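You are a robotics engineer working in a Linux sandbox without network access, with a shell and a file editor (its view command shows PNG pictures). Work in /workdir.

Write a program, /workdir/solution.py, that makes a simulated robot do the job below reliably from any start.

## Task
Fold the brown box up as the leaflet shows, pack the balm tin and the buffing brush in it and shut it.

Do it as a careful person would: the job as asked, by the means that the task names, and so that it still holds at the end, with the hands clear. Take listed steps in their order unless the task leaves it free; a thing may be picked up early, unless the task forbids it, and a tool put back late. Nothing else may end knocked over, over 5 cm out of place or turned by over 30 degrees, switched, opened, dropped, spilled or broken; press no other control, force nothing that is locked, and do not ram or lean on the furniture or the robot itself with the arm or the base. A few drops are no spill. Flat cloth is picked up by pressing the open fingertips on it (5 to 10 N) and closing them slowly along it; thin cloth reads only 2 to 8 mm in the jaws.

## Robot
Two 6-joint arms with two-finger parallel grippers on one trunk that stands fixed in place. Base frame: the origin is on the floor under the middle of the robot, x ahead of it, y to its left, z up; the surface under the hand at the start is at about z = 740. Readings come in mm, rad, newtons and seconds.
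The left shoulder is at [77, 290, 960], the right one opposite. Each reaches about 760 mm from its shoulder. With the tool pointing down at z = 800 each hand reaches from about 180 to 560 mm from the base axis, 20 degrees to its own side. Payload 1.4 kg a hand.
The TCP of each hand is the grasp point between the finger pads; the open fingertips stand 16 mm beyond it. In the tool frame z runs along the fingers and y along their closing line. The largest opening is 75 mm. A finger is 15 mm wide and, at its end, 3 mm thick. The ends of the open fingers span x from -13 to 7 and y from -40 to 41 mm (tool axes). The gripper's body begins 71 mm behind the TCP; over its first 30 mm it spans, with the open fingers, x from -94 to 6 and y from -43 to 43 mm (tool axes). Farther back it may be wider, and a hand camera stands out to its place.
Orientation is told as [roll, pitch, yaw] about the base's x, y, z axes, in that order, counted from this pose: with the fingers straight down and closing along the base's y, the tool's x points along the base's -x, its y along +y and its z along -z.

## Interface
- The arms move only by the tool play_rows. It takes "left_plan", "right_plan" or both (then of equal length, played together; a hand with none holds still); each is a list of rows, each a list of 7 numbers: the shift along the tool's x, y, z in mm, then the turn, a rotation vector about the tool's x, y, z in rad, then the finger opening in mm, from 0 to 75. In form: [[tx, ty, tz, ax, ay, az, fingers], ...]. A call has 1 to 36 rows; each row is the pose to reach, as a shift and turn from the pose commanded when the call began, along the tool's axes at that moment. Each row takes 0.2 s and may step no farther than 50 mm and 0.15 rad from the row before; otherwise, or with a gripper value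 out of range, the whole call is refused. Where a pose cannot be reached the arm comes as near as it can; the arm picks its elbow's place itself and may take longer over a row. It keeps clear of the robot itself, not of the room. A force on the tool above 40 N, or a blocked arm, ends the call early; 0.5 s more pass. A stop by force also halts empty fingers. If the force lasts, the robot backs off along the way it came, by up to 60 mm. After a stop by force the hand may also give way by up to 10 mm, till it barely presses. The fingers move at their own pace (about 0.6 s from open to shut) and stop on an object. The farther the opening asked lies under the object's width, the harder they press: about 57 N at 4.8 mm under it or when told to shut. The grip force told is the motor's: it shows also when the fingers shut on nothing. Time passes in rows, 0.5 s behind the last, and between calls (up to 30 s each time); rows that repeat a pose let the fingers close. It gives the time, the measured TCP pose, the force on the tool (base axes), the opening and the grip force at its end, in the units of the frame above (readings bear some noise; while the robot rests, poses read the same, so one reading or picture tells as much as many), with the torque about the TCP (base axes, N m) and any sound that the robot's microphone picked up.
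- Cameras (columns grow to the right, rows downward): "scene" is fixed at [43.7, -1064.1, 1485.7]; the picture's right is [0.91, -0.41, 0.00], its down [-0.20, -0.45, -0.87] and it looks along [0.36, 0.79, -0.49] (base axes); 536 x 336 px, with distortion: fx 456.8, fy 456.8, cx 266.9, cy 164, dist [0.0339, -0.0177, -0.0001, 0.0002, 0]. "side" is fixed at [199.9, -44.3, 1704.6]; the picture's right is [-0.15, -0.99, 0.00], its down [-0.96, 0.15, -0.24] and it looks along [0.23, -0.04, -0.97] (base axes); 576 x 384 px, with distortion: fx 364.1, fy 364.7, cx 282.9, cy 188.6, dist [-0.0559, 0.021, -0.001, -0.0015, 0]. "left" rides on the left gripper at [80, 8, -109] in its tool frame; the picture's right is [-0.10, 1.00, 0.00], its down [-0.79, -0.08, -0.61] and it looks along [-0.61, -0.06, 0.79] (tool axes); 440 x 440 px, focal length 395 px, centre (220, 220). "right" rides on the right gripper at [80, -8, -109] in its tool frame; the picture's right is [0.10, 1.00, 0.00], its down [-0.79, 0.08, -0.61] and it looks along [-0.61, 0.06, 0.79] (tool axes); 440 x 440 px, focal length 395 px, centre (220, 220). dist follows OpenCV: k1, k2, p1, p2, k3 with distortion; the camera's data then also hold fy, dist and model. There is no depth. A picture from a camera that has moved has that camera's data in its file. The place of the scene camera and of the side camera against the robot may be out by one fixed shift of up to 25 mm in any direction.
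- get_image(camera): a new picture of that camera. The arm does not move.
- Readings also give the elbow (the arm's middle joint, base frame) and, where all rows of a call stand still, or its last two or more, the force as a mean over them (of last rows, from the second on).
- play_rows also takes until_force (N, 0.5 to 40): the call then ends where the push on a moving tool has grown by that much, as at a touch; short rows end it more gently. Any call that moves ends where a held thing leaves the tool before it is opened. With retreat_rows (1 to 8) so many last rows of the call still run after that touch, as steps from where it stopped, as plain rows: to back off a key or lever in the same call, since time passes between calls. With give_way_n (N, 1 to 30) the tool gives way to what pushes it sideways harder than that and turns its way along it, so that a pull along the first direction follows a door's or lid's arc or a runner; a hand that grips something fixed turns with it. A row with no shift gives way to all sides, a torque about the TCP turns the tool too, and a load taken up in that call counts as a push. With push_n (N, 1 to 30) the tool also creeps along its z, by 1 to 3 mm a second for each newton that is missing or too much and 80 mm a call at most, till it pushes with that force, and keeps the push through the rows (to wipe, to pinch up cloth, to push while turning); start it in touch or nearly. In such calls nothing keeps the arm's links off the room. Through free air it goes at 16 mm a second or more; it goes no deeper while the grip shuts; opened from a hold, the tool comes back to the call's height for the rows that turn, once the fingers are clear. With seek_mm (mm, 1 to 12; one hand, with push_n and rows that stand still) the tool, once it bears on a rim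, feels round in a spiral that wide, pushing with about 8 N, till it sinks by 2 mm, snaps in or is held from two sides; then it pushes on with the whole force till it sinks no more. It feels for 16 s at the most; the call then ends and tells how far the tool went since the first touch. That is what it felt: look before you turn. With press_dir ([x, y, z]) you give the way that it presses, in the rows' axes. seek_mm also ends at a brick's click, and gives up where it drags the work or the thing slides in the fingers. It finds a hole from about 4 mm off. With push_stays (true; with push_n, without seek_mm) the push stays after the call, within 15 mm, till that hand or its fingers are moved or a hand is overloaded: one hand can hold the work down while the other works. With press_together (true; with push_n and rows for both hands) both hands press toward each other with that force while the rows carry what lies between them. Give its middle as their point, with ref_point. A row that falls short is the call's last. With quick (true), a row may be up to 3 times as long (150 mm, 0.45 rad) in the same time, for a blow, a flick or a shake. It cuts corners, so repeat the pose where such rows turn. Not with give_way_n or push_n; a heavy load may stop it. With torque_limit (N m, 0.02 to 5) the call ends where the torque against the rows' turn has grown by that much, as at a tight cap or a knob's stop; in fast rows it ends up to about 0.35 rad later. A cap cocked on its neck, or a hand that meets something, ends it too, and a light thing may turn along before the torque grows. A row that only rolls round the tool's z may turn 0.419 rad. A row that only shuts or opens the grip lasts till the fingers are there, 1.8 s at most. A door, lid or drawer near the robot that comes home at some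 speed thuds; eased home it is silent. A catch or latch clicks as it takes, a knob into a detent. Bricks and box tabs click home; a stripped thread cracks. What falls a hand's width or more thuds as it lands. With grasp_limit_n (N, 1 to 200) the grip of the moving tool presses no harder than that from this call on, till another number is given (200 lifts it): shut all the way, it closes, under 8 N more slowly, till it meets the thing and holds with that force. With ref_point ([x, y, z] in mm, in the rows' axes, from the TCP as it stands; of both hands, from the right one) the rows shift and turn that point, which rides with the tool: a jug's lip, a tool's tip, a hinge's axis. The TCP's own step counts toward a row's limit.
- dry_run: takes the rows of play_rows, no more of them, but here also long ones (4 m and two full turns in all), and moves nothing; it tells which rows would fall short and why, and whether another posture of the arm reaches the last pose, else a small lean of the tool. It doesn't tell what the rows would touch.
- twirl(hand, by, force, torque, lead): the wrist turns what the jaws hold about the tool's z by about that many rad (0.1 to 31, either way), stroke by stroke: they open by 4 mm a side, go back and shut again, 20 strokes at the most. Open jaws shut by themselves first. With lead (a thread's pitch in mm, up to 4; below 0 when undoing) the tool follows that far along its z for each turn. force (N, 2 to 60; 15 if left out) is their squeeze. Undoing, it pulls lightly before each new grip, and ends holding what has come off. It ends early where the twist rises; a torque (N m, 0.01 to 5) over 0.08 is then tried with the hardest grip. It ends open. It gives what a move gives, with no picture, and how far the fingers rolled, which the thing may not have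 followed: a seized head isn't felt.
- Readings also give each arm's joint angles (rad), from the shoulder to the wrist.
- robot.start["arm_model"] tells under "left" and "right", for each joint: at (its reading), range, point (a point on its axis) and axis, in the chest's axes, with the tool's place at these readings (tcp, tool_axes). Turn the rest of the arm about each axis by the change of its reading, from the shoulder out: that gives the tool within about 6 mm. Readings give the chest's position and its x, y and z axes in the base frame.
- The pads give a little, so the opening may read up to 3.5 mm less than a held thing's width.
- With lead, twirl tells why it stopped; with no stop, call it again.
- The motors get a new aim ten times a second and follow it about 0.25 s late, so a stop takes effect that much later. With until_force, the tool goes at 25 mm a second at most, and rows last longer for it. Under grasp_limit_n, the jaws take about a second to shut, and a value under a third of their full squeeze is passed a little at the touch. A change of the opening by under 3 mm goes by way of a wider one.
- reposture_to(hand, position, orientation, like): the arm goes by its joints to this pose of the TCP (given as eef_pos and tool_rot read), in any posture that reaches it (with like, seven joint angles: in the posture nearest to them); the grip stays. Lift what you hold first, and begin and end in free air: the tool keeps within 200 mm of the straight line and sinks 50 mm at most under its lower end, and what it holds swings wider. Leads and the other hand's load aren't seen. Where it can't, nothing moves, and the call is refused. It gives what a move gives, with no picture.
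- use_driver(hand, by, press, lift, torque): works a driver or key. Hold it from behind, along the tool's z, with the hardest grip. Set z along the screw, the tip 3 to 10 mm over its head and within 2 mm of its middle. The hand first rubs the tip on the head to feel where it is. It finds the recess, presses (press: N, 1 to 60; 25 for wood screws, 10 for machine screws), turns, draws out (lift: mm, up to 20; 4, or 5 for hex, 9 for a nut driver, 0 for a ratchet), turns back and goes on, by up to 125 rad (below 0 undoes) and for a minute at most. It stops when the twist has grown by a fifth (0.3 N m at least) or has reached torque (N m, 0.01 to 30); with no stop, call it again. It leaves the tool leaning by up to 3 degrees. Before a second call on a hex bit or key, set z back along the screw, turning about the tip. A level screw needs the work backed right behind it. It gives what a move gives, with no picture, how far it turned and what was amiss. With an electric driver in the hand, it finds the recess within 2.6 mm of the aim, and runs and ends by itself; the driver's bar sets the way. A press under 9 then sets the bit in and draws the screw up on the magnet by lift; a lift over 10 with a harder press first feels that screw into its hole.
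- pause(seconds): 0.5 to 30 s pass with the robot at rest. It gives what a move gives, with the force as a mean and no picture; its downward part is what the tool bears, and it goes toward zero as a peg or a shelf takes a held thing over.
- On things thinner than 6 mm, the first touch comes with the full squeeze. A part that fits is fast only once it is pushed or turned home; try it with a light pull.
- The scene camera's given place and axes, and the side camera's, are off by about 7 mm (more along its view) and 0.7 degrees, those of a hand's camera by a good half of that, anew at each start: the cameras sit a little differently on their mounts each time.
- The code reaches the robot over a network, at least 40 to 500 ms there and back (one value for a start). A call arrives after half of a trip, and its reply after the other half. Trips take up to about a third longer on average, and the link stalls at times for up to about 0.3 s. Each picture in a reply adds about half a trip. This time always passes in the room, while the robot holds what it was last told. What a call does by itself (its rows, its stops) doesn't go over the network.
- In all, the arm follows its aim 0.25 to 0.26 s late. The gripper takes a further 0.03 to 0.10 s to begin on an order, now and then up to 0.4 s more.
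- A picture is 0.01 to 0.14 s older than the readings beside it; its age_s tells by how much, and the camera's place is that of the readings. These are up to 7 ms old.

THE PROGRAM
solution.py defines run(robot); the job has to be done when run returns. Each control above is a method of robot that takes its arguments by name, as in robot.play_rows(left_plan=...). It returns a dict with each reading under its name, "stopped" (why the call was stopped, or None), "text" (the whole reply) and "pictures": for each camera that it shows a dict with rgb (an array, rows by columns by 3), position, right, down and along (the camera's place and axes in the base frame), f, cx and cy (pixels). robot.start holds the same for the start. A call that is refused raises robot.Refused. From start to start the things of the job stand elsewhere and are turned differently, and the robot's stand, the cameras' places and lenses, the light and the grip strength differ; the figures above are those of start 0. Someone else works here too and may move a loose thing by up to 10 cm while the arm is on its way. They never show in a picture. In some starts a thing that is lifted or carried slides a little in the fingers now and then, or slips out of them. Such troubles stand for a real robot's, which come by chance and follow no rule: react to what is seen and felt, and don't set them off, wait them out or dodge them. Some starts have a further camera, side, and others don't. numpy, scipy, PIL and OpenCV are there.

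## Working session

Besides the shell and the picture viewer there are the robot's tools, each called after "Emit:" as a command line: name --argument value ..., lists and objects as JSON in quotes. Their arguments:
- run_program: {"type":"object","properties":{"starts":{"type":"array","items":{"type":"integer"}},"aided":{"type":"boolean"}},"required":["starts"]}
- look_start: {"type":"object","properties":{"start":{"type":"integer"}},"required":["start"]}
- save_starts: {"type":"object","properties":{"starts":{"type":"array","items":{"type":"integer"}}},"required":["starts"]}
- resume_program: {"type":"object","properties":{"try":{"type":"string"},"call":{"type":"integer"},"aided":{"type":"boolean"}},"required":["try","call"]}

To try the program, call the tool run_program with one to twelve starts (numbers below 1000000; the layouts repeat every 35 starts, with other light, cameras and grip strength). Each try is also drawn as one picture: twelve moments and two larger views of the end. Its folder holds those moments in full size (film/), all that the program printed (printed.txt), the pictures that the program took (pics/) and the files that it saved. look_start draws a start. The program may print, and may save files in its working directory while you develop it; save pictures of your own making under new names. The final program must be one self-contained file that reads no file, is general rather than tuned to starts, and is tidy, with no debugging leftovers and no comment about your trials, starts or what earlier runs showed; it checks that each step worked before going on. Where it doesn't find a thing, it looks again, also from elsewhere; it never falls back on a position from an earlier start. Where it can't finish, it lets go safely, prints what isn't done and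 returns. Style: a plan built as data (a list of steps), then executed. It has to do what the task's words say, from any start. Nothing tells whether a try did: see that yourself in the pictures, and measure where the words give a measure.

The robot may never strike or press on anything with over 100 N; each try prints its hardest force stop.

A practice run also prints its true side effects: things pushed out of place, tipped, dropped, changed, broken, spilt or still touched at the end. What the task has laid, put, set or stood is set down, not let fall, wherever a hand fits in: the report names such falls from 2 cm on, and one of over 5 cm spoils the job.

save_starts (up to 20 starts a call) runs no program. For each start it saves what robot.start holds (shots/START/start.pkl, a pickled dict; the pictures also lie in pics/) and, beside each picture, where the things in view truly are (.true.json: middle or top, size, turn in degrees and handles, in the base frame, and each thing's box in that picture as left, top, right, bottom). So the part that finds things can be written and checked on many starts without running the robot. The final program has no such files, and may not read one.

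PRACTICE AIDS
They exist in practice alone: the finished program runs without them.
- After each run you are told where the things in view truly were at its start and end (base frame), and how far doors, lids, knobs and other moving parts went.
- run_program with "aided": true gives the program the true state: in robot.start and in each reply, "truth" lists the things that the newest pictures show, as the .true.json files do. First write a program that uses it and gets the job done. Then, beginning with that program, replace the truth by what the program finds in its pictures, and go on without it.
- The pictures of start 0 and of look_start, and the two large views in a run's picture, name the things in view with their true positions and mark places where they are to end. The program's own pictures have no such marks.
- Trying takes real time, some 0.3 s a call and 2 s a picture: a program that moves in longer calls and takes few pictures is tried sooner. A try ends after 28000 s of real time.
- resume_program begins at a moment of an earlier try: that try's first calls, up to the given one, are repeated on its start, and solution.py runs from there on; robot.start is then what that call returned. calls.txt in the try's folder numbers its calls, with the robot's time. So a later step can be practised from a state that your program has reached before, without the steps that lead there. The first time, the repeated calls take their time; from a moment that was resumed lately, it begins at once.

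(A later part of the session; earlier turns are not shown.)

```bash
cd /workdir && cat src/i2_look.py src/i3_job.py
```

```text
# ---------------------------------------------------------------- looking

SURVEY_VIEWS = 10


def spread_out(postures, start, count):
    """So many postures that differ as much as possible, in the order of a short round."""
    weights = vec(1.5, 1.5, 1.5, 1, 1.3, .6)
    picked = []
    for _ in range(min(count, len(postures))):
        picked.append(postures[np.argmax(norm((postures[:, None] - (picked or [start])) * weights).min(1))])
    order = [start]
    while picked:
        order.append(picked.pop(np.argmin(abs(np.array(picked) - order[-1]).max(1))))
    return order[1:]


class Watcher(Workplace):
    """Finds the things with the scene camera and the cameras on the hands."""

    def __init__(self, robot):
        super().__init__(robot)
        self.scene_twist = np.zeros(6)
        self.hand_views = {}
        for name, arm in self.arms.items():
            view = View(name, robot.start['pictures'].get(name) or self.link.picture(name)).posed(*arm.mount)
            view.hide(tool_balls(name, 75)[:, :3], tool_balls(name, 75)[:, 3])
            self.hand_views[name] = view

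    def view(self, camera, picture=None):
        view = View(camera, picture or self.link.picture(camera))
        if camera in self.arms:
            view.q = self.arms[camera].posture_behind(view.position, view.axes)
            view = self.corrected(view)
        else:
            view = view.nudged(self.scene_twist)
        for arm in self.arms.values():
            centres, radii = arm.balls()
            view.hide(centres, radii + (0 if camera == arm.name else 10))
        return view.weigh(self.bench if self.mapped else None, self.loose_items())

    def corrected(self, view):
        """A hand camera's view with the pose that the calibration gives it."""
        arm = self.arms[view.camera]
        return view.posed(*arm.true_camera(view.q, arm.cal))

    def expected_views(self, arm, postures):
        return [self.hand_views[arm.name].posed(*arm.true_camera(q, arm.cal)) for q in postures]

    def outlooks(self, arm, targets, count=2500):
        """Postures, clear of everything, in which the hand's camera looks down at one of the target points."""
        lean, azimuth, roll, distance = self.dice.uniform([0, 0, 0, 270], [.9, 2 * np.pi, 2 * np.pi, 380], (count, 4)).T
        axes = about(2, azimuth) @ about(1, lean) @ about(2, roll) @ HAND_DOWN
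        sight = axes @ arm.mount[1] @ unit(vec(0, -.25, 1))
        q = solve(arm.name, self.dice.choice(targets, count) - sight * distance[:, None] - axes @ arm.mount[0], axes)
        q = q[(joint_room(q) > .12) & (sight[:, 2] < -.65)]
        return q[(self.clearances(arm, 75, self.other(arm).q)(q)[0] > vec(45, 15, 45)).all(1)]

    def view_from(self, arm, postures):
        """The view from the first of the postures that the hand can get to, in a list; empty if there is none."""
        for q in postures[:4]:
            if self.free_path(arm, q, 75., self.other(arm).q):
                self.go(arm, q)
                return [self.view(arm.name)]
        return []

    def overview(self, arm, cells, count):
        """Views from one hand that together show as many of these points as they can."""
        self.park(self.other(arm))
        postures, views = self.outlooks(arm, cells)[:80], []
        expected = self.expected_views(arm, postures)
        shown = np.array([view.at(view.seen, view.project(cells)) * view.scale(cells).clip(0, .8) for view in expected])
        for _ in range(count * bool(expected)):
            order = np.argsort(-shown.sum(1))
            views += self.view_from(arm, postures[order])
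            shown = np.maximum(shown - shown[order[0]], 0)
        return views

    def search_around(self):
        """Views of the whole reach from both hands, and then from the scene camera with the arms out of its way."""
        cells = grid(np.arange(200, 720, 30.), np.arange(-600, 601, 30.), [TABLE]).reshape(-1, 3)
        views = [view for arm in self.arms.values()
                 for view in self.overview(arm, cells[SIDE[arm.name] * cells[:, 1] > -150], 2)]
        for arm in self.arms.values():
            self.park(arm)
        return views + [self.view('scene')]

    def keep_before(self, point):
        """Until the bench is mapped, the hands stay this side of a point."""
        beyond = (CELLS[..., 0] > point[0]) | (CELLS @ unit(point) > norm(point))
        self.bench = Room(np.ones(beyond.shape, bool), ~beyond, beyond)

    def find_blank(self, views):
        for _ in range(3):
            blank = Box((0, 0, 0))
            fits = [Fit(views, best_place(views, box, 20, 8, 10)[0], (30, 30, 10), {},
                        [(10, 10 if view.camera == 'scene' else 40) for view in views]).run((12, 8, 5, 3))
                    for box in likely_places(views, blank, 3)]
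            fit = max(fits, key=Fit.merit, default=None)
            if fit and fit.merit() > 70 and fit.convincing(.2):
                return fit.box()
            views = self.search_around()
        raise Trouble('the flat box is nowhere to be seen')

    def survey(self):
        """Finds the blank, calibrates the cameras and the arms on it, maps the bench and finds the items."""
        self.keep_before(vec(520, 1))
        self.box = self.find_blank([self.view('scene', self.link.robot.start['pictures'].get('scene'))])
        for _ in range(4):
            self.keep_before(self.box.place[:2] + 80 * unit(self.box.place[:2]))
            first, views = self.box, []
            for arm in self.arms.values():
                self.park(self.other(arm))
                for q in spread_out(self.outlooks(arm, self.box.to_world(self.box.cloud())), arm.q, SURVEY_VIEWS):
                    views += self.view_from(arm, [q])
            self.park(arm)
            scene = self.view('scene')
            self.box = self.find_blank([scene])
            if norm((self.box.place - first.place)[:2]) < 5 and abs(wrap(self.box.place[2] - first.place[2])) < .03:
                break
        self.calibrate(views, scene)
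        views = [self.corrected(view) for view in views] + self.search_around()
        self.map_bench(views)

    def calibrate(self, views, scene):
        sightings = [Sighting(view, best_place([view], self.box, 60, 8, 10)[0], (14, 9, 5, 3)) for view in views]
        box = calibrate(self.arms, sightings, self.box)
        self.box = calibrate(self.arms, [Sighting(self.corrected(view), box, (6, 4, 2)) for view in views], box)
        self.scene_twist = Fit([scene], self.box, [1e-3] * 3, {}, [(14, 12)]).run((35, 25, 14, 8, 4, 3)).twist(0)[:6]

    def map_bench(self, views):
        things = [self.box.to_world(self.box.cloud())]
        self.bench = map_room(views, things)
        self.find_items(views)
        self.bench = map_room(views, things + [item.to_world(item.cloud()) for item in self.loose_items()])
        self.mapped = True

    # ------------------------------------------------------------ keeping track

    def find_items(self, views):
        """Follows the loose items, and looks for those that are lost. An item that is hidden is left where it was."""
        for item in self.items.values():
            if not item.packed:
                place, match = find_item(views, item, self.box, self.bench, item.place)
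                if match > .62:
                    item.place = place
                elif item.place is not None and bare_bench(views, item):
                    item.place = None

    def find_lost_items(self):
        for _ in range(3):
            if any(item.place is None for item in self.items.values()):
                self.find_items(self.search_around())
        for item in self.items.values():
            if item.place is None:
                raise Trouble(f'the {item.name} is nowhere to be seen')

    def vantages(self, arm, watched):
        """Postures for looking at the box; first those that show its place and the watched creases best."""
        postures = self.outlooks(arm, self.box.to_world(self.box.cloud()))[:40]
        room, doubts = self.room(), []
        for view in self.expected_views(arm, postures):
            fit = Fit([view], self.box, (10, 10, 5), dict.fromkeys(watched, 10.), [(1, 3)]).expect(room)
            doubts.append(np.log(fit.doubts()[:fit.own] + .3) @ np.r_[1, 1, 1, [2] * len(watched)])
        return postures[np.argsort(doubts + .3 * abs(postures - arm.q).max(1))]

    @staticmethod
    def fitted(views, box, watched, scanned):
        """The fit of a box that lies about as given. The scanned creases may be at any angle."""
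        spreads = [(1.5, 1.5) if view.camera == 'scene' else (1, 3) for view in views]
        box = Fit(views, box, (15, 15, 8), {}, spreads).run((12, 8, 5), watched).box()
        box = scan_creases(views, box, scanned, 150.)
        angles = {name: 10. if name in (*watched, *scanned) else 1.5 for name in CREASES}
        return Fit(views, box, (4, 4, 2), angles, spreads).run((8, 5, 2.5))

    def locate(self, views, watched=(), everywhere=False):
        """The best fit of the box in the views: where it was, or else wherever it has got to."""
        fits = [self.fitted(views, self.box, watched, watched)]
        if not fits[0].convincing(.06):
            boxes = [best_place(views, self.box, 120, 32, 15)[0]]
            if everywhere:
                boxes += [best_place(views, box, 20, 8, 10)[0] for box in likely_places(views, self.box, 3)]
            fits += [self.fitted(views, box, watched, OUTER_CREASES if everywhere else watched)
                     for box in boxes + [self.box] * everywhere]
        return max(fits, key=lambda fit: fit.merit() + 8 * (fit is fits[0]))

    def look(self, watched=()):
        """Sees where the box and the items are now, and how far the watched creases are bent."""
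        arms = sorted(self.arms.values(), key=lambda arm: (arm.name in self.parked,
                                                           norm(shoulder(arm.name) - self.box.origin)))
        views = []
        for attempt, arm in enumerate([arms[0], *arms]):
            self.park(self.other(arm))
            views = views[:-1] + self.view_from(arm, self.vantages(arm, watched)) + [self.view('scene')]
            fit = self.locate(views, watched, attempt > 0)
            if fit.convincing(.15):
                break
        else:
            if not fit.convincing(.4):
                raise Trouble('the box cannot be made out any more')
        self.set_box(fit.box().relaxed())
        self.find_items(views)

    def glance(self, arm):
        """With the hand just before the box: sees that the box is still there, and just where."""
        views = [self.view(arm.name), self.view('scene')]
        fit = self.locate(views)
        if fit.convincing(.25):
            shift = norm((fit.box().to_world(self.box.cloud()) - self.box.to_world(self.box.cloud()))).max()
            self.set_box(self.box.at(fit.box().place))
            if shift > 14:
                raise Trouble('the box has moved')
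        before = {item: item.origin for item in self.loose_items()}
        self.find_items(views)
        if any(item.place is None or norm(item.origin - origin) > 20 for item, origin in before.items()):
            raise Trouble('an item has moved')

    def glance_at(self, arm, item):
        """With the hand over an item: sees that the item is still there, and just where."""
        place, match = find_item([self.view(arm.name)], item, self.box, self.bench, item.place, 40)
        if match < .6:
            raise Trouble(f'the {item.name} is not where it was')
        item.place = vec(*place[:2], item.place[2] + (0 if item.round else wrap(2 * (place[2] - item.place[2])) / 2))


# ---------------------------------------------------------------- at the box

class Job(Watcher):
    def follow(self, arm, ways, step=30., **options):
        arm.follow([way.on(self.box) for way in ways], step, **options)

    def approach(self, arm, way):
        """Goes to a waypoint just before the box, and sees from there that the box is where it was."""
        self.travel(arm, way.on(self.box))
        self.glance(arm)

    def approach_holding(self, arm, way, holding):
        """As approach, while the other hand holds the card down."""
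        self.bring_both(arm, way, holding.moved(HOVER * UP))
        self.other(arm).land(holding.on(self.box), HOLD_FORCE)
        self.glance(arm)

    def close_in(self, arm, grip):
        """From before a panel's edge, grips it."""
        _, near, astride = grip.open_ways(self.box)
        self.follow(arm, [near], step=8)
        arm.settle()
        self.follow(arm, [astride], step=6)
        arm.grip(0, 4)
        if abs(arm.gap - grip.thickness) > 2.1:
            raise Trouble(f'the fingers missed the {grip.name}')
        drawn = self.box.axes @ (astride.tip - grip.way(self.box, grip.lowest(self.box)).tip)
        self.set_box(self.box.at(self.box.place + drawn * vec(1, 1, 0)))

    def bend(self, arm, grip, angle):
        now = grip.lowest(self.box)
        self.follow(arm, [grip.way(self.box, a) for a in np.linspace(now, angle, int(abs(angle - now) / 6) + 2)])
        self.box = self.box.bent(creases(grip.name, angle))

    def let_go(self, arm, grip):
        arm.grip(30)
        self.follow(arm, [grip.way(self.box, gap=30., off=40)], step=12)
        arm.settle()

    # ------------------------------------------------------------ bringing the box within reach

    def handles(self, room):
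        """The grips by which the box can be slid, each with the way to take it where the box is, if there is one."""
        for name, arm in itertools.product(('right side', 'left side'), self.arms.values()):
            if self.box.bend(name) < LIFTED:
                continue
            upright = self.box if self.box.bend(name) > 70 else self.box.bent({name: 90})
            cloud = self.cloud(without=[name])
            for pitch in (0, 22, -22, 42, -42):
                grips = edge_grips(self.box, name, [pitch], [0])
                for alike in grips[:len(grips) // 2], grips[len(grips) // 2:]:
                    keys = alike[0].open_ways(upright)[::2]
                    takes = [move.how for move in clear_moves(
                        arm.name, [Move(grip, grip.open_ways(self.box) + keys) for grip in alike], cloud)
                        if Moves(arm, [move]).rate(room, self.box.place[None])[0].max() > ENOUGH]
                    for move in clear_moves(arm.name, [Move((takes + alike)[0], keys, abs(pitch) * .005)], cloud):
                        yield arm, move, bool(takes)

    def destination(self, routes, room, chains):
        """Of the places that the box can be slid to, a near one that suits a next step, and those after it."""
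        spots = np.flatnonzero(np.isfinite(routes.costs) & (routes.fit > min(8, routes.fit.max() - 10)))
        spots = self.dice.permutation(spots[spots != routes.start])[:2400]
        spots = spots[np.argsort(routes.costs[spots])]
        steps = [step for chain in chains for step in chain]
        teams = {step: step.teams(self) for step in steps}
        merits = np.full(len(spots), -np.inf)
        for first in (chain[0] for chain in chains):
            for part in np.array_split(np.arange(len(spots)), len(spots) // 150 + 1):
                choices = best_choices(teams[first], room, routes.places[spots[part]])
                merits[part] = [choice.value if choice.score > 1.5 * ENOUGH else -np.inf for choice in choices]
                if (merits > .75).sum() > 60:
                    break
            if np.isfinite(merits).any():
                break
        else:
            raise Trouble(f'there is no place on the table from which to {steps[0].title}')
        merits -= routes.costs[spots] / 4000
        few = np.argsort(-merits)[:80]
        for step in steps:
            if step is not first:
                merits[few] += [.4 * max(choice.value, 0)
                                for choice in best_choices(teams[step], room, routes.places[spots[few]])]
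        return spots[few[np.argmax(merits[few])]]

    def slide(self, chains):
        """Slides the box, with one grip, towards a place that suits the steps."""
        room = self.room()
        routes = Routes(room, self.box, self.handles(room))
        arm, move, places = routes.first_leg(self.destination(routes, room, chains))
        grip = move.how
        self.park(self.other(arm))
        self.approach(arm, grip.open_ways(self.box)[0])
        self.close_in(arm, grip)
        if self.box.bend(grip.name) <= 70:
            self.bend(arm, grip, 90)
        way = grip.way(self.box).moved(1.5 * UP)
        places[0] = self.box.place
        arm.follow([way.on(self.box.at(place)) for place in places], step=16, carrying=True)
        self.set_box(self.box.at(places[-1]))
        self.let_go(arm, grip)

    # ------------------------------------------------------------ working through the plan

    def complete(self, chains):
        """Does the chains of steps, each in its own order, and looks after every step."""
        tries = collections.Counter()
        while True:
            pending = [steps for steps in ([step for step in chain if not step.done(self)] for chain in chains)
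                       if steps]
            if not pending:
                return
            options = [(best_choices(chain[0].teams(self), self.room(), self.box.place[None], 8)[0], chain[0])
                       for chain in pending]
            choice, step = max(options, key=lambda option: option[0].value)
            here = choice.score > ENOUGH and (choice.value > step.picky or tries['slide'] > 1)
            tries[step if here else 'slide'] += 1
            if tries[step] > 5 or tries['slide'] > 8:
                raise Trouble(f'it did not manage to {step.title}')
            try:
                if here:
                    tries['slide'] = 0
                    self.park(self.other(choice.arm))
                    step.run(self, choice.arm, choice.move.how, *(aid.how for aid in choice.aids))
                    self.busy.clear()
                else:
                    self.slide(pending)
            except Trouble as trouble:
                print(f'While about to {step.title}: {trouble}.')
                self.free_hands()
            self.look(step.watched if here else ())
```

```bash
cd /workdir && cat src/j_steps.py dev/x.py dev/f1.py dev/sim.py
```

```text
# ---------------------------------------------------------------- the steps

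LIFTED = 14.        # degrees: from here on a finger fits under a panel
SETTING_TIME = 8.   # seconds that a crease needs to take its set
BASE_SPOTS = ((0, 0), (50, 35), (-50, 35), (50, -30), (-50, -30), (0, 45))
LID_SPOTS = ((0, 180), (55, 220), (-55, 220))


def holding_moves(job, arm, spots, boxes):
    """Moves that hold the card down on one of the spots, clear of the box in all these shapes."""
    moves = [Move(way, [way, way.moved(HOVER * UP)], tilt * .003, [way.tip])
             for way, tilt in pressing_ways(spots, CARD)]
    return clear_moves(arm.name, moves, np.vstack([job.cloud(box) for box in boxes]), 4.)


class Step:
    """A step tells whether it is done, lists the ways in which the hands can do it, and runs one of them."""

    title, watched = '', ()
    picky = .1      # a choice must be worth this much, or the box is moved first

    def teams(self, job):
        return [Team(arm, job.other(arm), *self.moves(job, arm)) for arm in job.arms.values()]


class Lift(Step):
    picky = -1.

    def __init__(self, name):
        self.name, self.title, self.watched = name, f'lift the {name} off the table', (name,)

    def done(self, job):
        return job.box.bend(self.name) >= LIFTED

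    def moves(self, job, arm):
        moves = []
        for pitch, flip, along in itertools.product(PITCHES, FLIPS, (0, 20, -20)):
            pinch = Pinch(self.name, pitch, flip, along)
            start, end = pinch.start(0), pinch.rolled(25, pinch.top)
            keys = [start.moved(35 * UP), start, end.moved(gap=60), end.moved(40 * UP, 75)]
            moves.append(Move(pinch, keys, abs(pitch) * .008 + abs(along) * .002,
                              [start.tip + side * 38 * pinch.out for side in (-1, 1)]))
        return clear_moves(arm.name, moves, job.cloud(without=[self.name]), 0.),

    def run(self, job, arm, pinch):
        begun_at = max(job.box.bend(self.name), 0.)
        start = pinch.start(begun_at)
        job.approach(arm, start.moved(35 * UP))
        arm.land(start.on(job.box), HOLD_FORCE)
        arm.grip(0, 2, grasp_limit_n=13, **arm.downward(HOLD_FORCE))
        c, s = cos_sin(begun_at)
        anchor = arm.gap - pinch.length * c - 1.5 * s
        slack = start.tip - pinch.way(anchor, arm.gap, -2.6, 0).tip
        job.follow(arm, [pinch.rolled(anchor, angle, begun_at).moved(slack, force=-10 * UP - 2 * pinch.out)
                         for angle in np.arange(begun_at + 2.5, pinch.top + 1, 2.5)], **arm.downward(HOLD_FORCE))
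        job.link.wait(3)
        arm.settle()
        clear = arm.now().moved(10 * UP + 4 * job.box.axes @ pinch.out, 75.)
        arm.follow([clear] * 2, grasp_limit_n=200)
        arm.rise(35)
        job.box = job.box.bent(creases(self.name, 22))


class Fold(Step):
    """Bends a panel well past upright, so that it springs back to about upright."""

    def __init__(self, name, top, least):
        self.name, self.top, self.least = name, top, least
        self.title, self.watched = f'fold the {name}', (name,)

    def done(self, job):
        return job.box.bend(self.name) >= self.least

    def keys(self, box, grip):
        return (grip.open_ways(box)[::2] + [grip.way(box, a) for a in np.linspace(grip.lowest(box), self.top, 4)[1:]]
                + [grip.way(box, rest_after(self.top), 30., 40)])

    def moves(self, job, arm):
        panel = PANELS[self.name]
        moves = [Move(grip, self.keys(job.box, grip), grip.cost, [panel.hinge, panel.hinge - 80 * panel.outward])
                 for grip in edge_grips(job.box, self.name, PITCHES, (0, 18, -18))]
        return clear_moves(arm.name, moves, job.cloud(without=[self.name])),

    def run(self, job, arm, grip, holding=None):
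        if holding:
            job.approach_holding(arm, grip.open_ways(job.box)[0], holding)
        else:
            job.approach(arm, grip.open_ways(job.box)[0])
        job.close_in(arm, grip)
        job.bend(arm, grip, self.top)
        job.link.wait(SETTING_TIME)
        job.bend(arm, grip, rest_after(self.top))
        job.let_go(arm, grip)
        if holding:
            job.other(arm).rise(HOVER)


class FoldEar(Fold):
    def moves(self, job, arm):
        moves = []
        for pitch, flip in itertools.product((0, 14, -14), FLIPS):
            grip = EarGrip(self.name, pitch, flip)
            moves.append(Move(grip, self.keys(job.box, grip), abs(pitch) * .015))
        spots = BASE_SPOTS + LID_SPOTS + ((0, 95), (45, -100), (-45, -100))
        return moves, [(holding_moves(job, job.other(arm), spots, [job.box]), slice(None))]


class RollOver(Step):
    title, watched = 'roll the front wall over', ('front wall', 'wall top', 'inner wall')
    ROLLED = {'front wall': 89, 'wall top': 78, 'inner wall': 101}

    def done(self, job):
        return job.box.bend('front wall') > 78 and job.box.bend('inner wall') > 155

    def moves(self, job, arm):
        shapes = [job.box, job.box.bent({'front wall': 88, 'wall top': 60, 'inner wall': 40})]
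        moves = []
        for pitch, flip, along in itertools.product(PITCHES[:5], FLIPS, (0, 15, -15)):
            ways = roll_over_ways(job.box, pitch, flip, along)
            keys = [ways[0].moved(35 * UP), *ways[:-7:3], ways[-3], ways[-1].moved(55 * UP)]
            moves.append(Move(ways, keys, abs(pitch) * .008 + abs(along) * .005, [(0, -95)]))
        return moves, [(holding_moves(job, job.other(arm), BASE_SPOTS, shapes), slice(None))]

    def run(self, job, arm, ways, holding):
        job.approach_holding(arm, ways[0].moved(35 * UP), holding)
        job.follow(arm, [ways[0].moved(6 * UP)], step=10)
        arm.settle()
        job.follow(arm, [way for way in ways for _ in range(2)], step=6)
        job.box = job.box.bent(self.ROLLED)
        arm.grip(7.6, 4)
        arm.grip(7.6, 12, **arm.downward(28))
        arm.grip(13)
        arm.grip(30)
        arm.rise(80)
        job.other(arm).rise(HOVER)


class ClickTabs(Step):
    title, watched = 'press the tabs home', RollOver.watched

    def done(self, job):
        return job.link.clicks >= 2

    def moves(self, job, arm):
        moves = []
        for tilt, flip, along in itertools.product((0, 12, -12, 25, -25), FLIPS, (0, 8, -8)):
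            way = on_front_wall(tilt, flip, along)
            moves.append(Move(way, [way.moved(35 * UP), way], abs(tilt) * .012 + abs(along) * .01,
                              [(-60, -70), (60, -70)]))
        return moves,

    def run(self, job, arm, way):
        job.approach(arm, way.moved(35 * UP))
        arm.land(way.on(job.box), 20)
        if not self.done(job):
            arm.grip(way.gap, 8, **arm.downward(30))
        arm.rise(50)


class RaiseLid(Step):
    """Creases the back wall by lifting the lid at a wing; a finger then fits under the lid."""

    title, watched = 'raise the lid and the back wall', ('back wall', 'lid')
    TOP = 70.

    def done(self, job):
        return job.box.bend('back wall') >= 22

    def shapes(self, box):
        return [box.bent({'back wall': angle, 'lid': box.bend('lid')})
                for angle in np.linspace(box.bend('back wall'), self.TOP, 13)]

    def moves(self, job, arm):
        shapes, moves = self.shapes(job.box), []
        for name, pitch, flip in itertools.product(('right wing', 'left wing'), PITCHES, FLIPS):
            grip = Grip(name, pitch, flip)
            if clear_moves(arm.name, [Move(grip, grip.open_ways(job.box))], job.cloud(without=[name])):
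                keys = grip.open_ways(job.box)[::2] + [grip.way(box) for box in shapes[4::4]]
                moves.append(Move(grip, keys + [grip.way(shapes[7], gap=30., off=40)], 0., [(80, 200), (-80, 200)]))
        return moves, [(holding_moves(job, job.other(arm), BASE_SPOTS, shapes[::6]), slice(None))]

    def run(self, job, arm, grip, holding):
        job.approach_holding(arm, grip.open_ways(job.box)[0], holding)
        job.close_in(arm, grip)
        shapes = self.shapes(job.box)
        job.follow(arm, [grip.way(box) for box in shapes], step=12)
        job.link.wait(SETTING_TIME)
        rest = [box for box in shapes if box.bend('back wall') >= rest_after(self.TOP) - 4]
        job.follow(arm, [grip.way(box) for box in rest[::-1]], step=12)
        job.box = rest[0]
        job.let_go(arm, grip)
        job.other(arm).rise(HOVER)


class Pack(Step):
    CARRY_HEIGHT = 62.

    def __init__(self, name):
        self.name, self.title = name, f'pack the {name}'

    def done(self, job):
        return job.items[self.name].packed

    @staticmethod
    def grasps(item):
        """Ways to hold the item, in its own axes."""
        for tilt, flip in itertools.product((0, 15, -15, 30, -30, 42, -42, 54, -54), FLIPS):
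            axes = across_box(tilt, flip)
            if not item.round or flip == 1:
                yield Way(vec(0, 0, 19) + 10 * axes[:, 2], axes, 75.), tilt

    @staticmethod
    def picks(job, arm, item, grasp):
        """The score and the turn of the best way to pick the item up. A block turns into line as the fingers shut."""
        turns = np.arange(0, 360, 15) if item.round else vec(0, 12, -12, 24, -24, 34, -34)
        places = item.place + np.outer(np.radians(turns), UP)
        scores = Moves(arm, [Move(None, [grasp.moved(Pack.CARRY_HEIGHT * UP), grasp])]).rate(
            job.room(without=item), places)[0][:, 0]
        card = job.box.to_world(job.cloud())
        centres, radii = grasp.balls(arm.name)
        scores = np.minimum(scores, (cKDTree(card).query(on_places(places, centres))[0] - radii).min(1) / 12)
        best = np.argmax(scores - (0 if item.round else .008 * abs(turns)))
        return scores[best], np.radians(turns[best])

    @staticmethod
    def spots(job, item):
        """Places for the item in the box, with the room that it has there."""
        if item.round:
            places = grid([-36, 36], [-20, -6, 8], np.radians(np.arange(0, 360, 30))).reshape(-1, 3)
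        else:
            places = np.array([(x, y, np.radians(yaw + half)) for half in (0, 180) for x, y, yaw in (
                (44, 4, 90), (-44, 4, 90), (38, 4, 75), (-38, 4, 75), (38, 4, 105), (-38, 4, 105), (0, 37, 0))])
        cloud = job.cloud()
        others = cKDTree(cloud[cloud[:, 2] > 3 * CARD, :2])
        rooms = others.query(on_places(places, np.vstack([item.outline(), item.outline() / 2]))[..., :2])[0].min(1)
        return [(place, room) for place, room in zip(places, rooms) if room > 7]

    def moves(self, job, arm):
        item, moves = job.items[self.name], []
        spots = self.spots(job, item)
        for grasp, tilt in self.grasps(item):
            score = self.picks(job, arm, item, grasp)[0]
            for place, room in spots if score > 0 else ():
                down = grasp.on(item.at(place)).moved((CARD - TABLE) * UP, item.size[1] + 12)
                moves.append(Move((grasp, place, down), [down.moved(self.CARRY_HEIGHT * UP), down],
                                  abs(tilt) * .005 + max(15 - room, 0) * .02, limit=score))
        return clear_moves(arm.name, moves, job.cloud(), 3.),

    def run(self, job, arm, how):
        item, (grasp, place, down) = job.items[self.name], how
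        item.place = item.place + UP * self.picks(job, arm, item, grasp)[1]
        job.travel(arm, grasp.moved(self.CARRY_HEIGHT * UP).on(item))
        job.glance_at(arm, item)
        arm.follow([grasp.moved(32 * UP).on(item)], step=15)
        arm.settle()
        arm.follow([grasp.on(item)], step=8)
        arm.grip(0)
        if abs(arm.gap - item.size[1]) > 6:
            raise Trouble(f'the fingers missed the {item.name}')
        load = (item.cloud() - grasp.tip) @ grasp.axes + TIP
        arm.follow([grasp.moved(self.CARRY_HEIGHT * UP, 0.).on(item)], step=15, carrying=True)
        item.place = None
        job.travel(arm, down.moved(self.CARRY_HEIGHT * UP, 0.).on(job.box), load, carrying=True)
        job.follow(arm, [down.moved(48 * UP, 0.)], step=8, carrying=True)
        arm.settle()
        job.follow(arm, [down.moved(8 * UP, 0.), down.moved(-UP, 0., -3 * UP)], step=6, carrying=True)
        arm.grip(down.gap)
        arm.rise(self.CARRY_HEIGHT)
        item.place = vec(*job.box.to_world(place * vec(1, 1, 0))[:2], job.box.place[2] + place[2])
        item.packed = True


class Shut(Step):
    title, watched = 'shut the lid', ('back wall', 'lid')
    SHUT = {'back wall': 90, 'lid': 90, 'flap': 90}

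    def done(self, job):
        return job.box.bend('back wall') + job.box.bend('lid') > 174

    def moves(self, job, arm):
        moves = []
        for pitch, flip, along, tilt in itertools.product(PITCHES[:5], FLIPS, (0, 25, -25), (32, 42)):
            axes = across_box(pitch, flip, -tilt)
            ways = lid_raising_ways(job.box, axes, along)
            keys = [ways[0].moved(50 * UP), ways[1], ways[3], ways[6], lid_holding_way(axes, along, 70)]
            moves.append(Move(ways, keys, abs(pitch) * .008 + abs(along) * .004 + (tilt - 32) * .01,
                              [(80, 180), (-80, 180)]))
        tucks = []
        for tilt, (pitch, gap) in itertools.product((30, 40), ((0, 75.), (14, 0.), (-14, 0.), (28, 0.), (-28, 0.))):
            way = on_front_wall(tilt, 1, 0, pitch, gap)
            keys = [way, way.back(HOVER), tucking_way(pitch, gap, -105), tucking_way(pitch, gap, -50)]
            tucks.append(Move((way, pitch), keys, bool(pitch) * .1 + abs(pitch) * .005))
        return clear_moves(arm.name, moves, job.cloud(without=['back wall'])), [(tucks, slice(None))]

    def run(self, job, arm, ways, tuck):
        helper, (holding, pitch) = job.other(arm), tuck
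        lid = functools.partial(lid_holding_way, ways[0].axes, ways[0].tip[0])
        sweep = functools.partial(tucking_way, pitch, holding.gap)
        job.bring_both(arm, ways[0].moved(50 * UP), holding.back(HOVER))
        job.glance(helper)
        helper.land(holding.on(job.box), 14)
        job.follow(arm, ways[:1], step=12)
        arm.settle()
        job.follow(arm, ways[1:], step=8)
        job.follow(arm, [lid(42, 22), lid(50, 15), lid(60, 12), lid(63, 8)], step=5)
        arm.get_to(lid(64).on(job.box), 4)
        helper.settle()
        job.follow(helper, [holding.moved(15 * UP), holding.moved(vec(0, -40, 26)), sweep(-105).moved(20 * UP)], 10)
        helper.settle()
        job.follow(helper, [sweep(-88).moved(5 * UP)] * 2, step=8)
        helper.settle()
        job.glance(helper)
        helper.get_to(sweep(-57).on(job.box), 5, 2)
        for angle, edge in ((72, -58), (78, -61), (85, -66)):
            arm.get_to(lid(angle).on(job.box), 3)
            helper.get_to(sweep(edge).on(job.box), 5)
        job.follow(helper, [sweep(-76), sweep(-76).moved(30 * UP), sweep(-45).moved(30 * UP)], step=10)
        helper.settle()
        helper.get_to(sweep(-45).moved(-7 * UP).on(job.box), 5, 2)
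        job.link.wait(SETTING_TIME)
        arm.rise(70)
        helper.rise(70)
        job.box = job.box.bent(self.SHUT)


# The leaflet's order. Each stage holds chains of steps; the chains of one stage may be done in any order.
PLAN = [
    ('the sides are folded up', [[Lift(name), Fold(name, 150, 80)] for name in ('right side', 'left side')]),
    ('the ears are folded in',
     [[FoldEar(f'{side} front ear', 148, 72)] for side in ('right', 'left')]
     + [[FoldEar(f'{side} back ear', 160, 84)] for side in ('right', 'left')]),
    ('the front wall is rolled over', [[Lift('inner wall'), RollOver(), ClickTabs()]]),
    ('the lid\'s wings are folded up', [[Lift(name), Fold(name, 150, 82)] for name in ('right wing', 'left wing')]),
    ('the lid\'s flap is folded up', [[Lift('flap'), Fold('flap', 115, 58), RaiseLid()]]),
    ('the tin and the brush are packed', [[Pack('tin'), Pack('brush')]]),
    ('the lid is shut', [[Shut()]])]


import pickle, builtins, traceback, time
np.set_printoptions(precision=2,suppress=True,linewidth=200)
_LOG=[]
def print(*a): _LOG.append(' '.join(str(x) for x in a))
TN={n:'brown box '+{'flap':'lid flap','right wing':'right lid wing','left wing':'left lid wing'}.get(n,n) for n in PANELS if n!='base' and 'tab' not in n}
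ORDER=['right side','left side','right front ear','left front ear','right back ear','left back ear','front wall','wall top','inner wall','back wall','lid','right wing','left wing','flap']
ITEMS={'tin':'balm tin','brush':'buffing brush'}
def known(*a): return Box((0,0,0),dict(zip(ORDER,a)))
def show(box): return f'{box.place[:2].round(0)} {round(np.degrees(wrap(box.place[2])))} '+' '.join(str(round(box.angles[n]))+(' |' if i in(1,5,8,10) else '') for i,n in enumerate(ORDER))
def _traced(cls):
    old=cls.run
    def run(self,job,arm,*a):
        print(self.title.replace('the ','').replace(' off table',''),arm.name[0].upper(),'%.1f/%.1f'%(_C[0].score,_C[0].value) if _C else ''); return old(self,job,arm,*a)
    cls.run=run
_C=[]
for _c in Step.__subclasses__(): _traced(_c)
_bc=best_choices
def best_choices(teams,room,places,tries=2):
    r=_bc(teams,room,places,tries)
    if tries==8: _C[:]=[r[0]] if not _C or _C[0].value<r[0].value or getattr(_C[0],'t',0)!=len(_LOG) else _C; _C[0].t=len(_LOG)
    return r
_fl=Routes.first_leg
def _first_leg(s,goal):
    h,m,p=_fl(s,goal); print('slide',h.name,getattr(m.how,'name','press'),'to',p[-1,:2].round(0),round(np.degrees(wrap(p[-1,2]))),'goal',s.places[goal,:2].round(0),round(np.degrees(wrap(s.places[goal,2]))),'cost',round(s.costs[goal]),'of',len(s.places)); return h,m,p
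Routes.first_leg=_first_leg
class Counting:
    def __init__(s,robot): s.robot=robot; s.start=robot.start; s.Refused=robot.Refused; s.n=0; s.shots=[]; s.truth={t['name']:t for t in robot.start.get('truth',[])}; s.last=robot.start; s.fresh=set(s.truth)
    def __getattr__(s,k):
        def f(**a):
            r=getattr(s.robot,k)(**a); s.n+=1
            if k!='get_image': s.last=r; s.fresh=set()
            T={t['name']:t for t in r.get('truth',[])}; s.truth.update(T); s.fresh|=set(T)
            if k=='get_image': s.shots.append((a['camera'],s.n,{q:v for q,v in s.last.items() if q not in('pictures','truth','arm_model')},r.get('truth')))
            return r
        return f
Link.calls=property(lambda s:s.robot.n)
class X(Job):
    FIX=True
    def __init__(s,robot): super().__init__(robot); s.t0=time.process_time(); s.off=0*UP; s.records=[]
    def true_box(s):
        r=s.link.robot; T=r.truth; b=s.box.bent({n:T[k]['now'] for n,k in TN.items() if k in r.fresh})
        return b.at(vec(*T['brown box']['centre'][:2],np.radians(T['brown box']['yaw']))+s.off) if 'brown box' in r.fresh else b
    def errors(s,small=False):
        t=s.true_box(); d=t.to_own(s.box.origin)[:2]; dy=np.degrees(wrap(s.box.place[2]-t.place[2])); e={n:round(s.box.angles[n]-t.angles[n]) for n in ORDER if abs(s.box.angles[n]-t.angles[n])>4.5}
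        o=f'd{d.round().astype(int)}{dy:+.0f}' if norm(d)>2.5 or abs(dy)>1.3 else ''
        if e and not small: o+=' '+' '.join(f'{"".join(w[0] for w in n.split())}{v:+d}' for n,v in e.items())
        T=s.link.robot.truth
        if T.get('brown box',{}).get('tilt'): o+=f' tilt{T["brown box"]["tilt"]}'
        for n,k in ITEMS.items():
            it=s.items[n]
            if k in s.link.robot.fresh and not small and (it.place is None or norm(it.place[:2]-s.off[:2]-T[k]['centre'][:2])>8): o+=f' {n} {None if it.place is None else (it.place[:2]-T[k]["centre"][:2]).round()}'
        return t,o,norm(d)>8 or abs(dy)>4 or any(abs(v)>12 for v in e.values())
    def survey(s):
        super().survey()
        if 'brown box' in s.link.robot.truth:
            b=s.link.robot.truth['brown box']; s.off=s.box.place-vec(*b['centre'][:2],np.radians(b['yaw'])); s.off[2]=wrap(s.off[2]); print('survey off',s.off*vec(1,1,57.3),s.errors()[1],'calls',s.link.calls)
    def record(s,kind,watched,f):
        rec=dict(kind=kind,watched=watched,box=s.box,items=copy.deepcopy(s.items),first=len(s.link.robot.shots),parked=set(s.parked),call=s.link.calls); s.records.append(rec)
        try: f()
        finally: rec.update(last=len(s.link.robot.shots),got=s.box,true=s.true_box() if s.link.robot.truth else None)
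    def look(s,watched=()):
        s.record('look',watched,lambda:Job.look(s,watched)); o=''
        if s.link.robot.truth:
            t,o,bad=s.errors()
            if bad and s.FIX: o+=' FIXED'; s.set_box(t)
        r=s.records[-1]; print(f' #{len(s.records)-1} c{s.link.calls}',show(s.box),'ck%d'%s.link.clicks if s.link.clicks else '','x%d'%((r['last']-r['first'])//2) if r['last']-r['first']>2 else '','!'+o if o else '')
    def glance(s,arm):
        s.record('glance',(),lambda:Job.glance(s,arm))
        if s.link.robot.truth:
            t,o,bad=s.errors(True)
            if o: print(f'   glance #{len(s.records)-1}',o)
    def note(s,l,arm=None,*names):
        b=s.true_box(); o=f'{l} t{s.link.reply["time"]:.0f}'
        if arm: o+=f' tip {b.to_own(arm.now().tip).round(0)} F {(arm.force@b.axes).round(0)} g {arm.gap}'
        print(o,[round(b.angles[k]) for n in names for k in creases(n,0)],s.link.clicks)
def _plain(x):
    if isinstance(x,Box): return ('box',x.place,x.angles)
    if isinstance(x,Item): return ('item',x.place,x.packed)
    if isinstance(x,dict): return {k:_plain(v) for k,v in x.items()}
    if isinstance(x,list): return [_plain(v) for v in x]
    return x
def run(robot):
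    j=X(Counting(robot)); j.store={}
    try: main(j,j.arms['left'],j.arms['right'])
    except Exception as e: print(repr(e),[(f.name,f.lineno) for f in traceback.extract_tb(e.__traceback__)],[l for l in j.link.reply['text'].split('\n') if 'short' in l]); builtins.print('ERR')
    j.store.update(shots=j.link.robot.shots,records=_plain(j.records),start={k:v for k,v in robot.start.items() if k!='pictures'},cal={h:a.cal for h,a in j.arms.items()},mount={h:a.mount for h,a in j.arms.items()},twist=j.scene_twist,off=j.off,room=j.bench and (j.bench.top,j.bench.low,j.bench.tall))
    print('end t',j.link.reply['time'],'cpu',round(time.process_time()-j.t0))
    open('log.txt','w').write('\n'.join(_LOG)); pickle.dump(j.store,open('store.pkl','wb'))
def main(j,L,R):
    j.survey()
    for title,chains in PLAN: j.complete(chains)
"""kinematic dry run of the plan: perfect arms, the box does what the steps expect"""
import sys,pickle,glob
exec(''.join(open(f).read() for f in sorted(glob.glob('/workdir/src/*.py'))+['/workdir/dev/x.py']))
import builtins
LAY=pickle.load(open('/workdir/dev/layouts.pkl','rb')); ROOMS=pickle.load(open('/workdir/dev/rooms.pkl','rb'))
class Fake:
    class Refused(Exception): pass
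    def __init__(s,n):
        s.start=pickle.load(open(f'/workdir/shots/{n}/start.pkl','rb')); s.r=dict(s.start); s.r['stopped']=None; s.r['text']=''; s.n=0; s.job=None
    def pause(s,seconds): s.n+=1; s.r['time']+=seconds; return s.r
    def play_rows(s,**k):
        s.n+=1
        for h in SIDE:
            if h+'_plan' in k:
                P=np.array(k[h+'_plan']); p=np.array(s.r[h+'_eef_pos']); R=Rotation.from_euler('xyz',s.r[h+'_tool_rot']).as_matrix()@HAND_DOWN
                pp=p+P[:,:3]@R.T; RR=R@turn(P[:,3:6]); q=solve(h,pp,RR)
                if joint_room(q).min()<-.02: print('   ROW OUT OF RANGE',h,joint_room(q).min().round(2))
                s.r[h+'_eef_pos']=pp[-1]; s.r[h+'_tool_rot']=Rotation.from_matrix(RR[-1]@HAND_DOWN.T).as_euler('xyz'); g=P[-1,6]; old=s.r[h+'_finger_gap']
                s.r[h+'_finger_gap']=g if g>0 else 67 if k.get('grasp_limit_n')==13 else s.packing or 2.; s.r['time']+=.2*len(P)+.6
        return s.r
class S(Job):
    def look(s,watched=()):
        s.link.robot.packing=False
        if 'inner wall' in watched and len(watched)==3: s.link.clicks+=1
        print(f'  look t{s.link.reply["time"]:.0f} c{time.process_time()-s.t0:.0f}',show(s.box))
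    def glance(s,arm): pass
    def glance_at(s,arm,item): s.link.robot.packing=item.size[1]
    def see_packed(s,*a): pass
    def free_hands(s): raise SystemError([l for l in _LOG if l.startswith('While')][-1])
def sim(n,stages=range(9),angles=None):
    f=Fake(n); f.packing=False; j=S(f); xe,yl,c,yaw,tin,br,by=LAY[n]; j.t0=time.process_time()
    j.bench=Room(*ROOMS[n]); j.mapped=True; j.box=Box((*c[:2],np.radians(yaw)),angles); j.items['tin'].place=vec(*tin[:2],0); j.items['brush'].place=vec(*br[:2],np.radians(by))
    _LOG.clear(); ok='ok'
    if stages:
        for a in j.arms.values(): j.park(a)
    try:
        for k,(title,chains) in enumerate(PLAN):
            if k in stages: j.complete(chains)
    except (Trouble,SystemError) as e: ok=str(e); pickle.dump((j.box.place,j.box.angles,{k:(i.place,i.packed) for k,i in j.items.items()}),open(f'/tmp/fail{n}.pkl','wb'))
    return j,ok
def load(n):
    j,_=sim(n,()); p,a,it=pickle.load(open(f'/tmp/fail{n}.pkl','rb')); j.box=Box(p,a)
    for k,(pl,pk) in it.items(): j.items[k].place,j.items[k].packed=pl,pk
    return j
def plot(j,extra=None):
    im=np.zeros((400,500,3),np.uint8); P=lambda p:(int(250-p[1]*.4),int(390-p[0]*.4)); r=j.room()
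    for m,c in((r.top,(60,90,40)),(r.low,(0,0,160)),(r.tall,(200,200,200))):
        for p in CELLS[m]: cv2.circle(im,P(p),2,c,-1)
    for p in j.box.to_world(j.box.cloud()): cv2.circle(im,P(p),1,(90,170,220),-1)
    for h in SIDE: cv2.circle(im,P(shoulder(h)),12,(255,255,255),1); cv2.circle(im,P(shoulder(h)),192,(90,90,90),1)
    for p in extra if extra is not None else (): cv2.circle(im,P(p),1,(255,255,0),-1)
    return im
if __name__=='__main__':
    for n in map(int,[a for a in sys.argv[1:] if a!='-v']):
        j,ok=sim(n); open(f'/tmp/sim{n}.txt','w').write('\n'.join(_LOG))
        if '-v' in sys.argv: builtins.print('\n'.join(_LOG))
        builtins.print(n,ok,'slides',sum(l.startswith('slide') for l in _LOG),'asides',sum(l.startswith('set the') for l in _LOG),show(j.box)[:18],'calls',j.link.robot.n,'cpu',round(time.process_time()-j.t0),flush=True)
```

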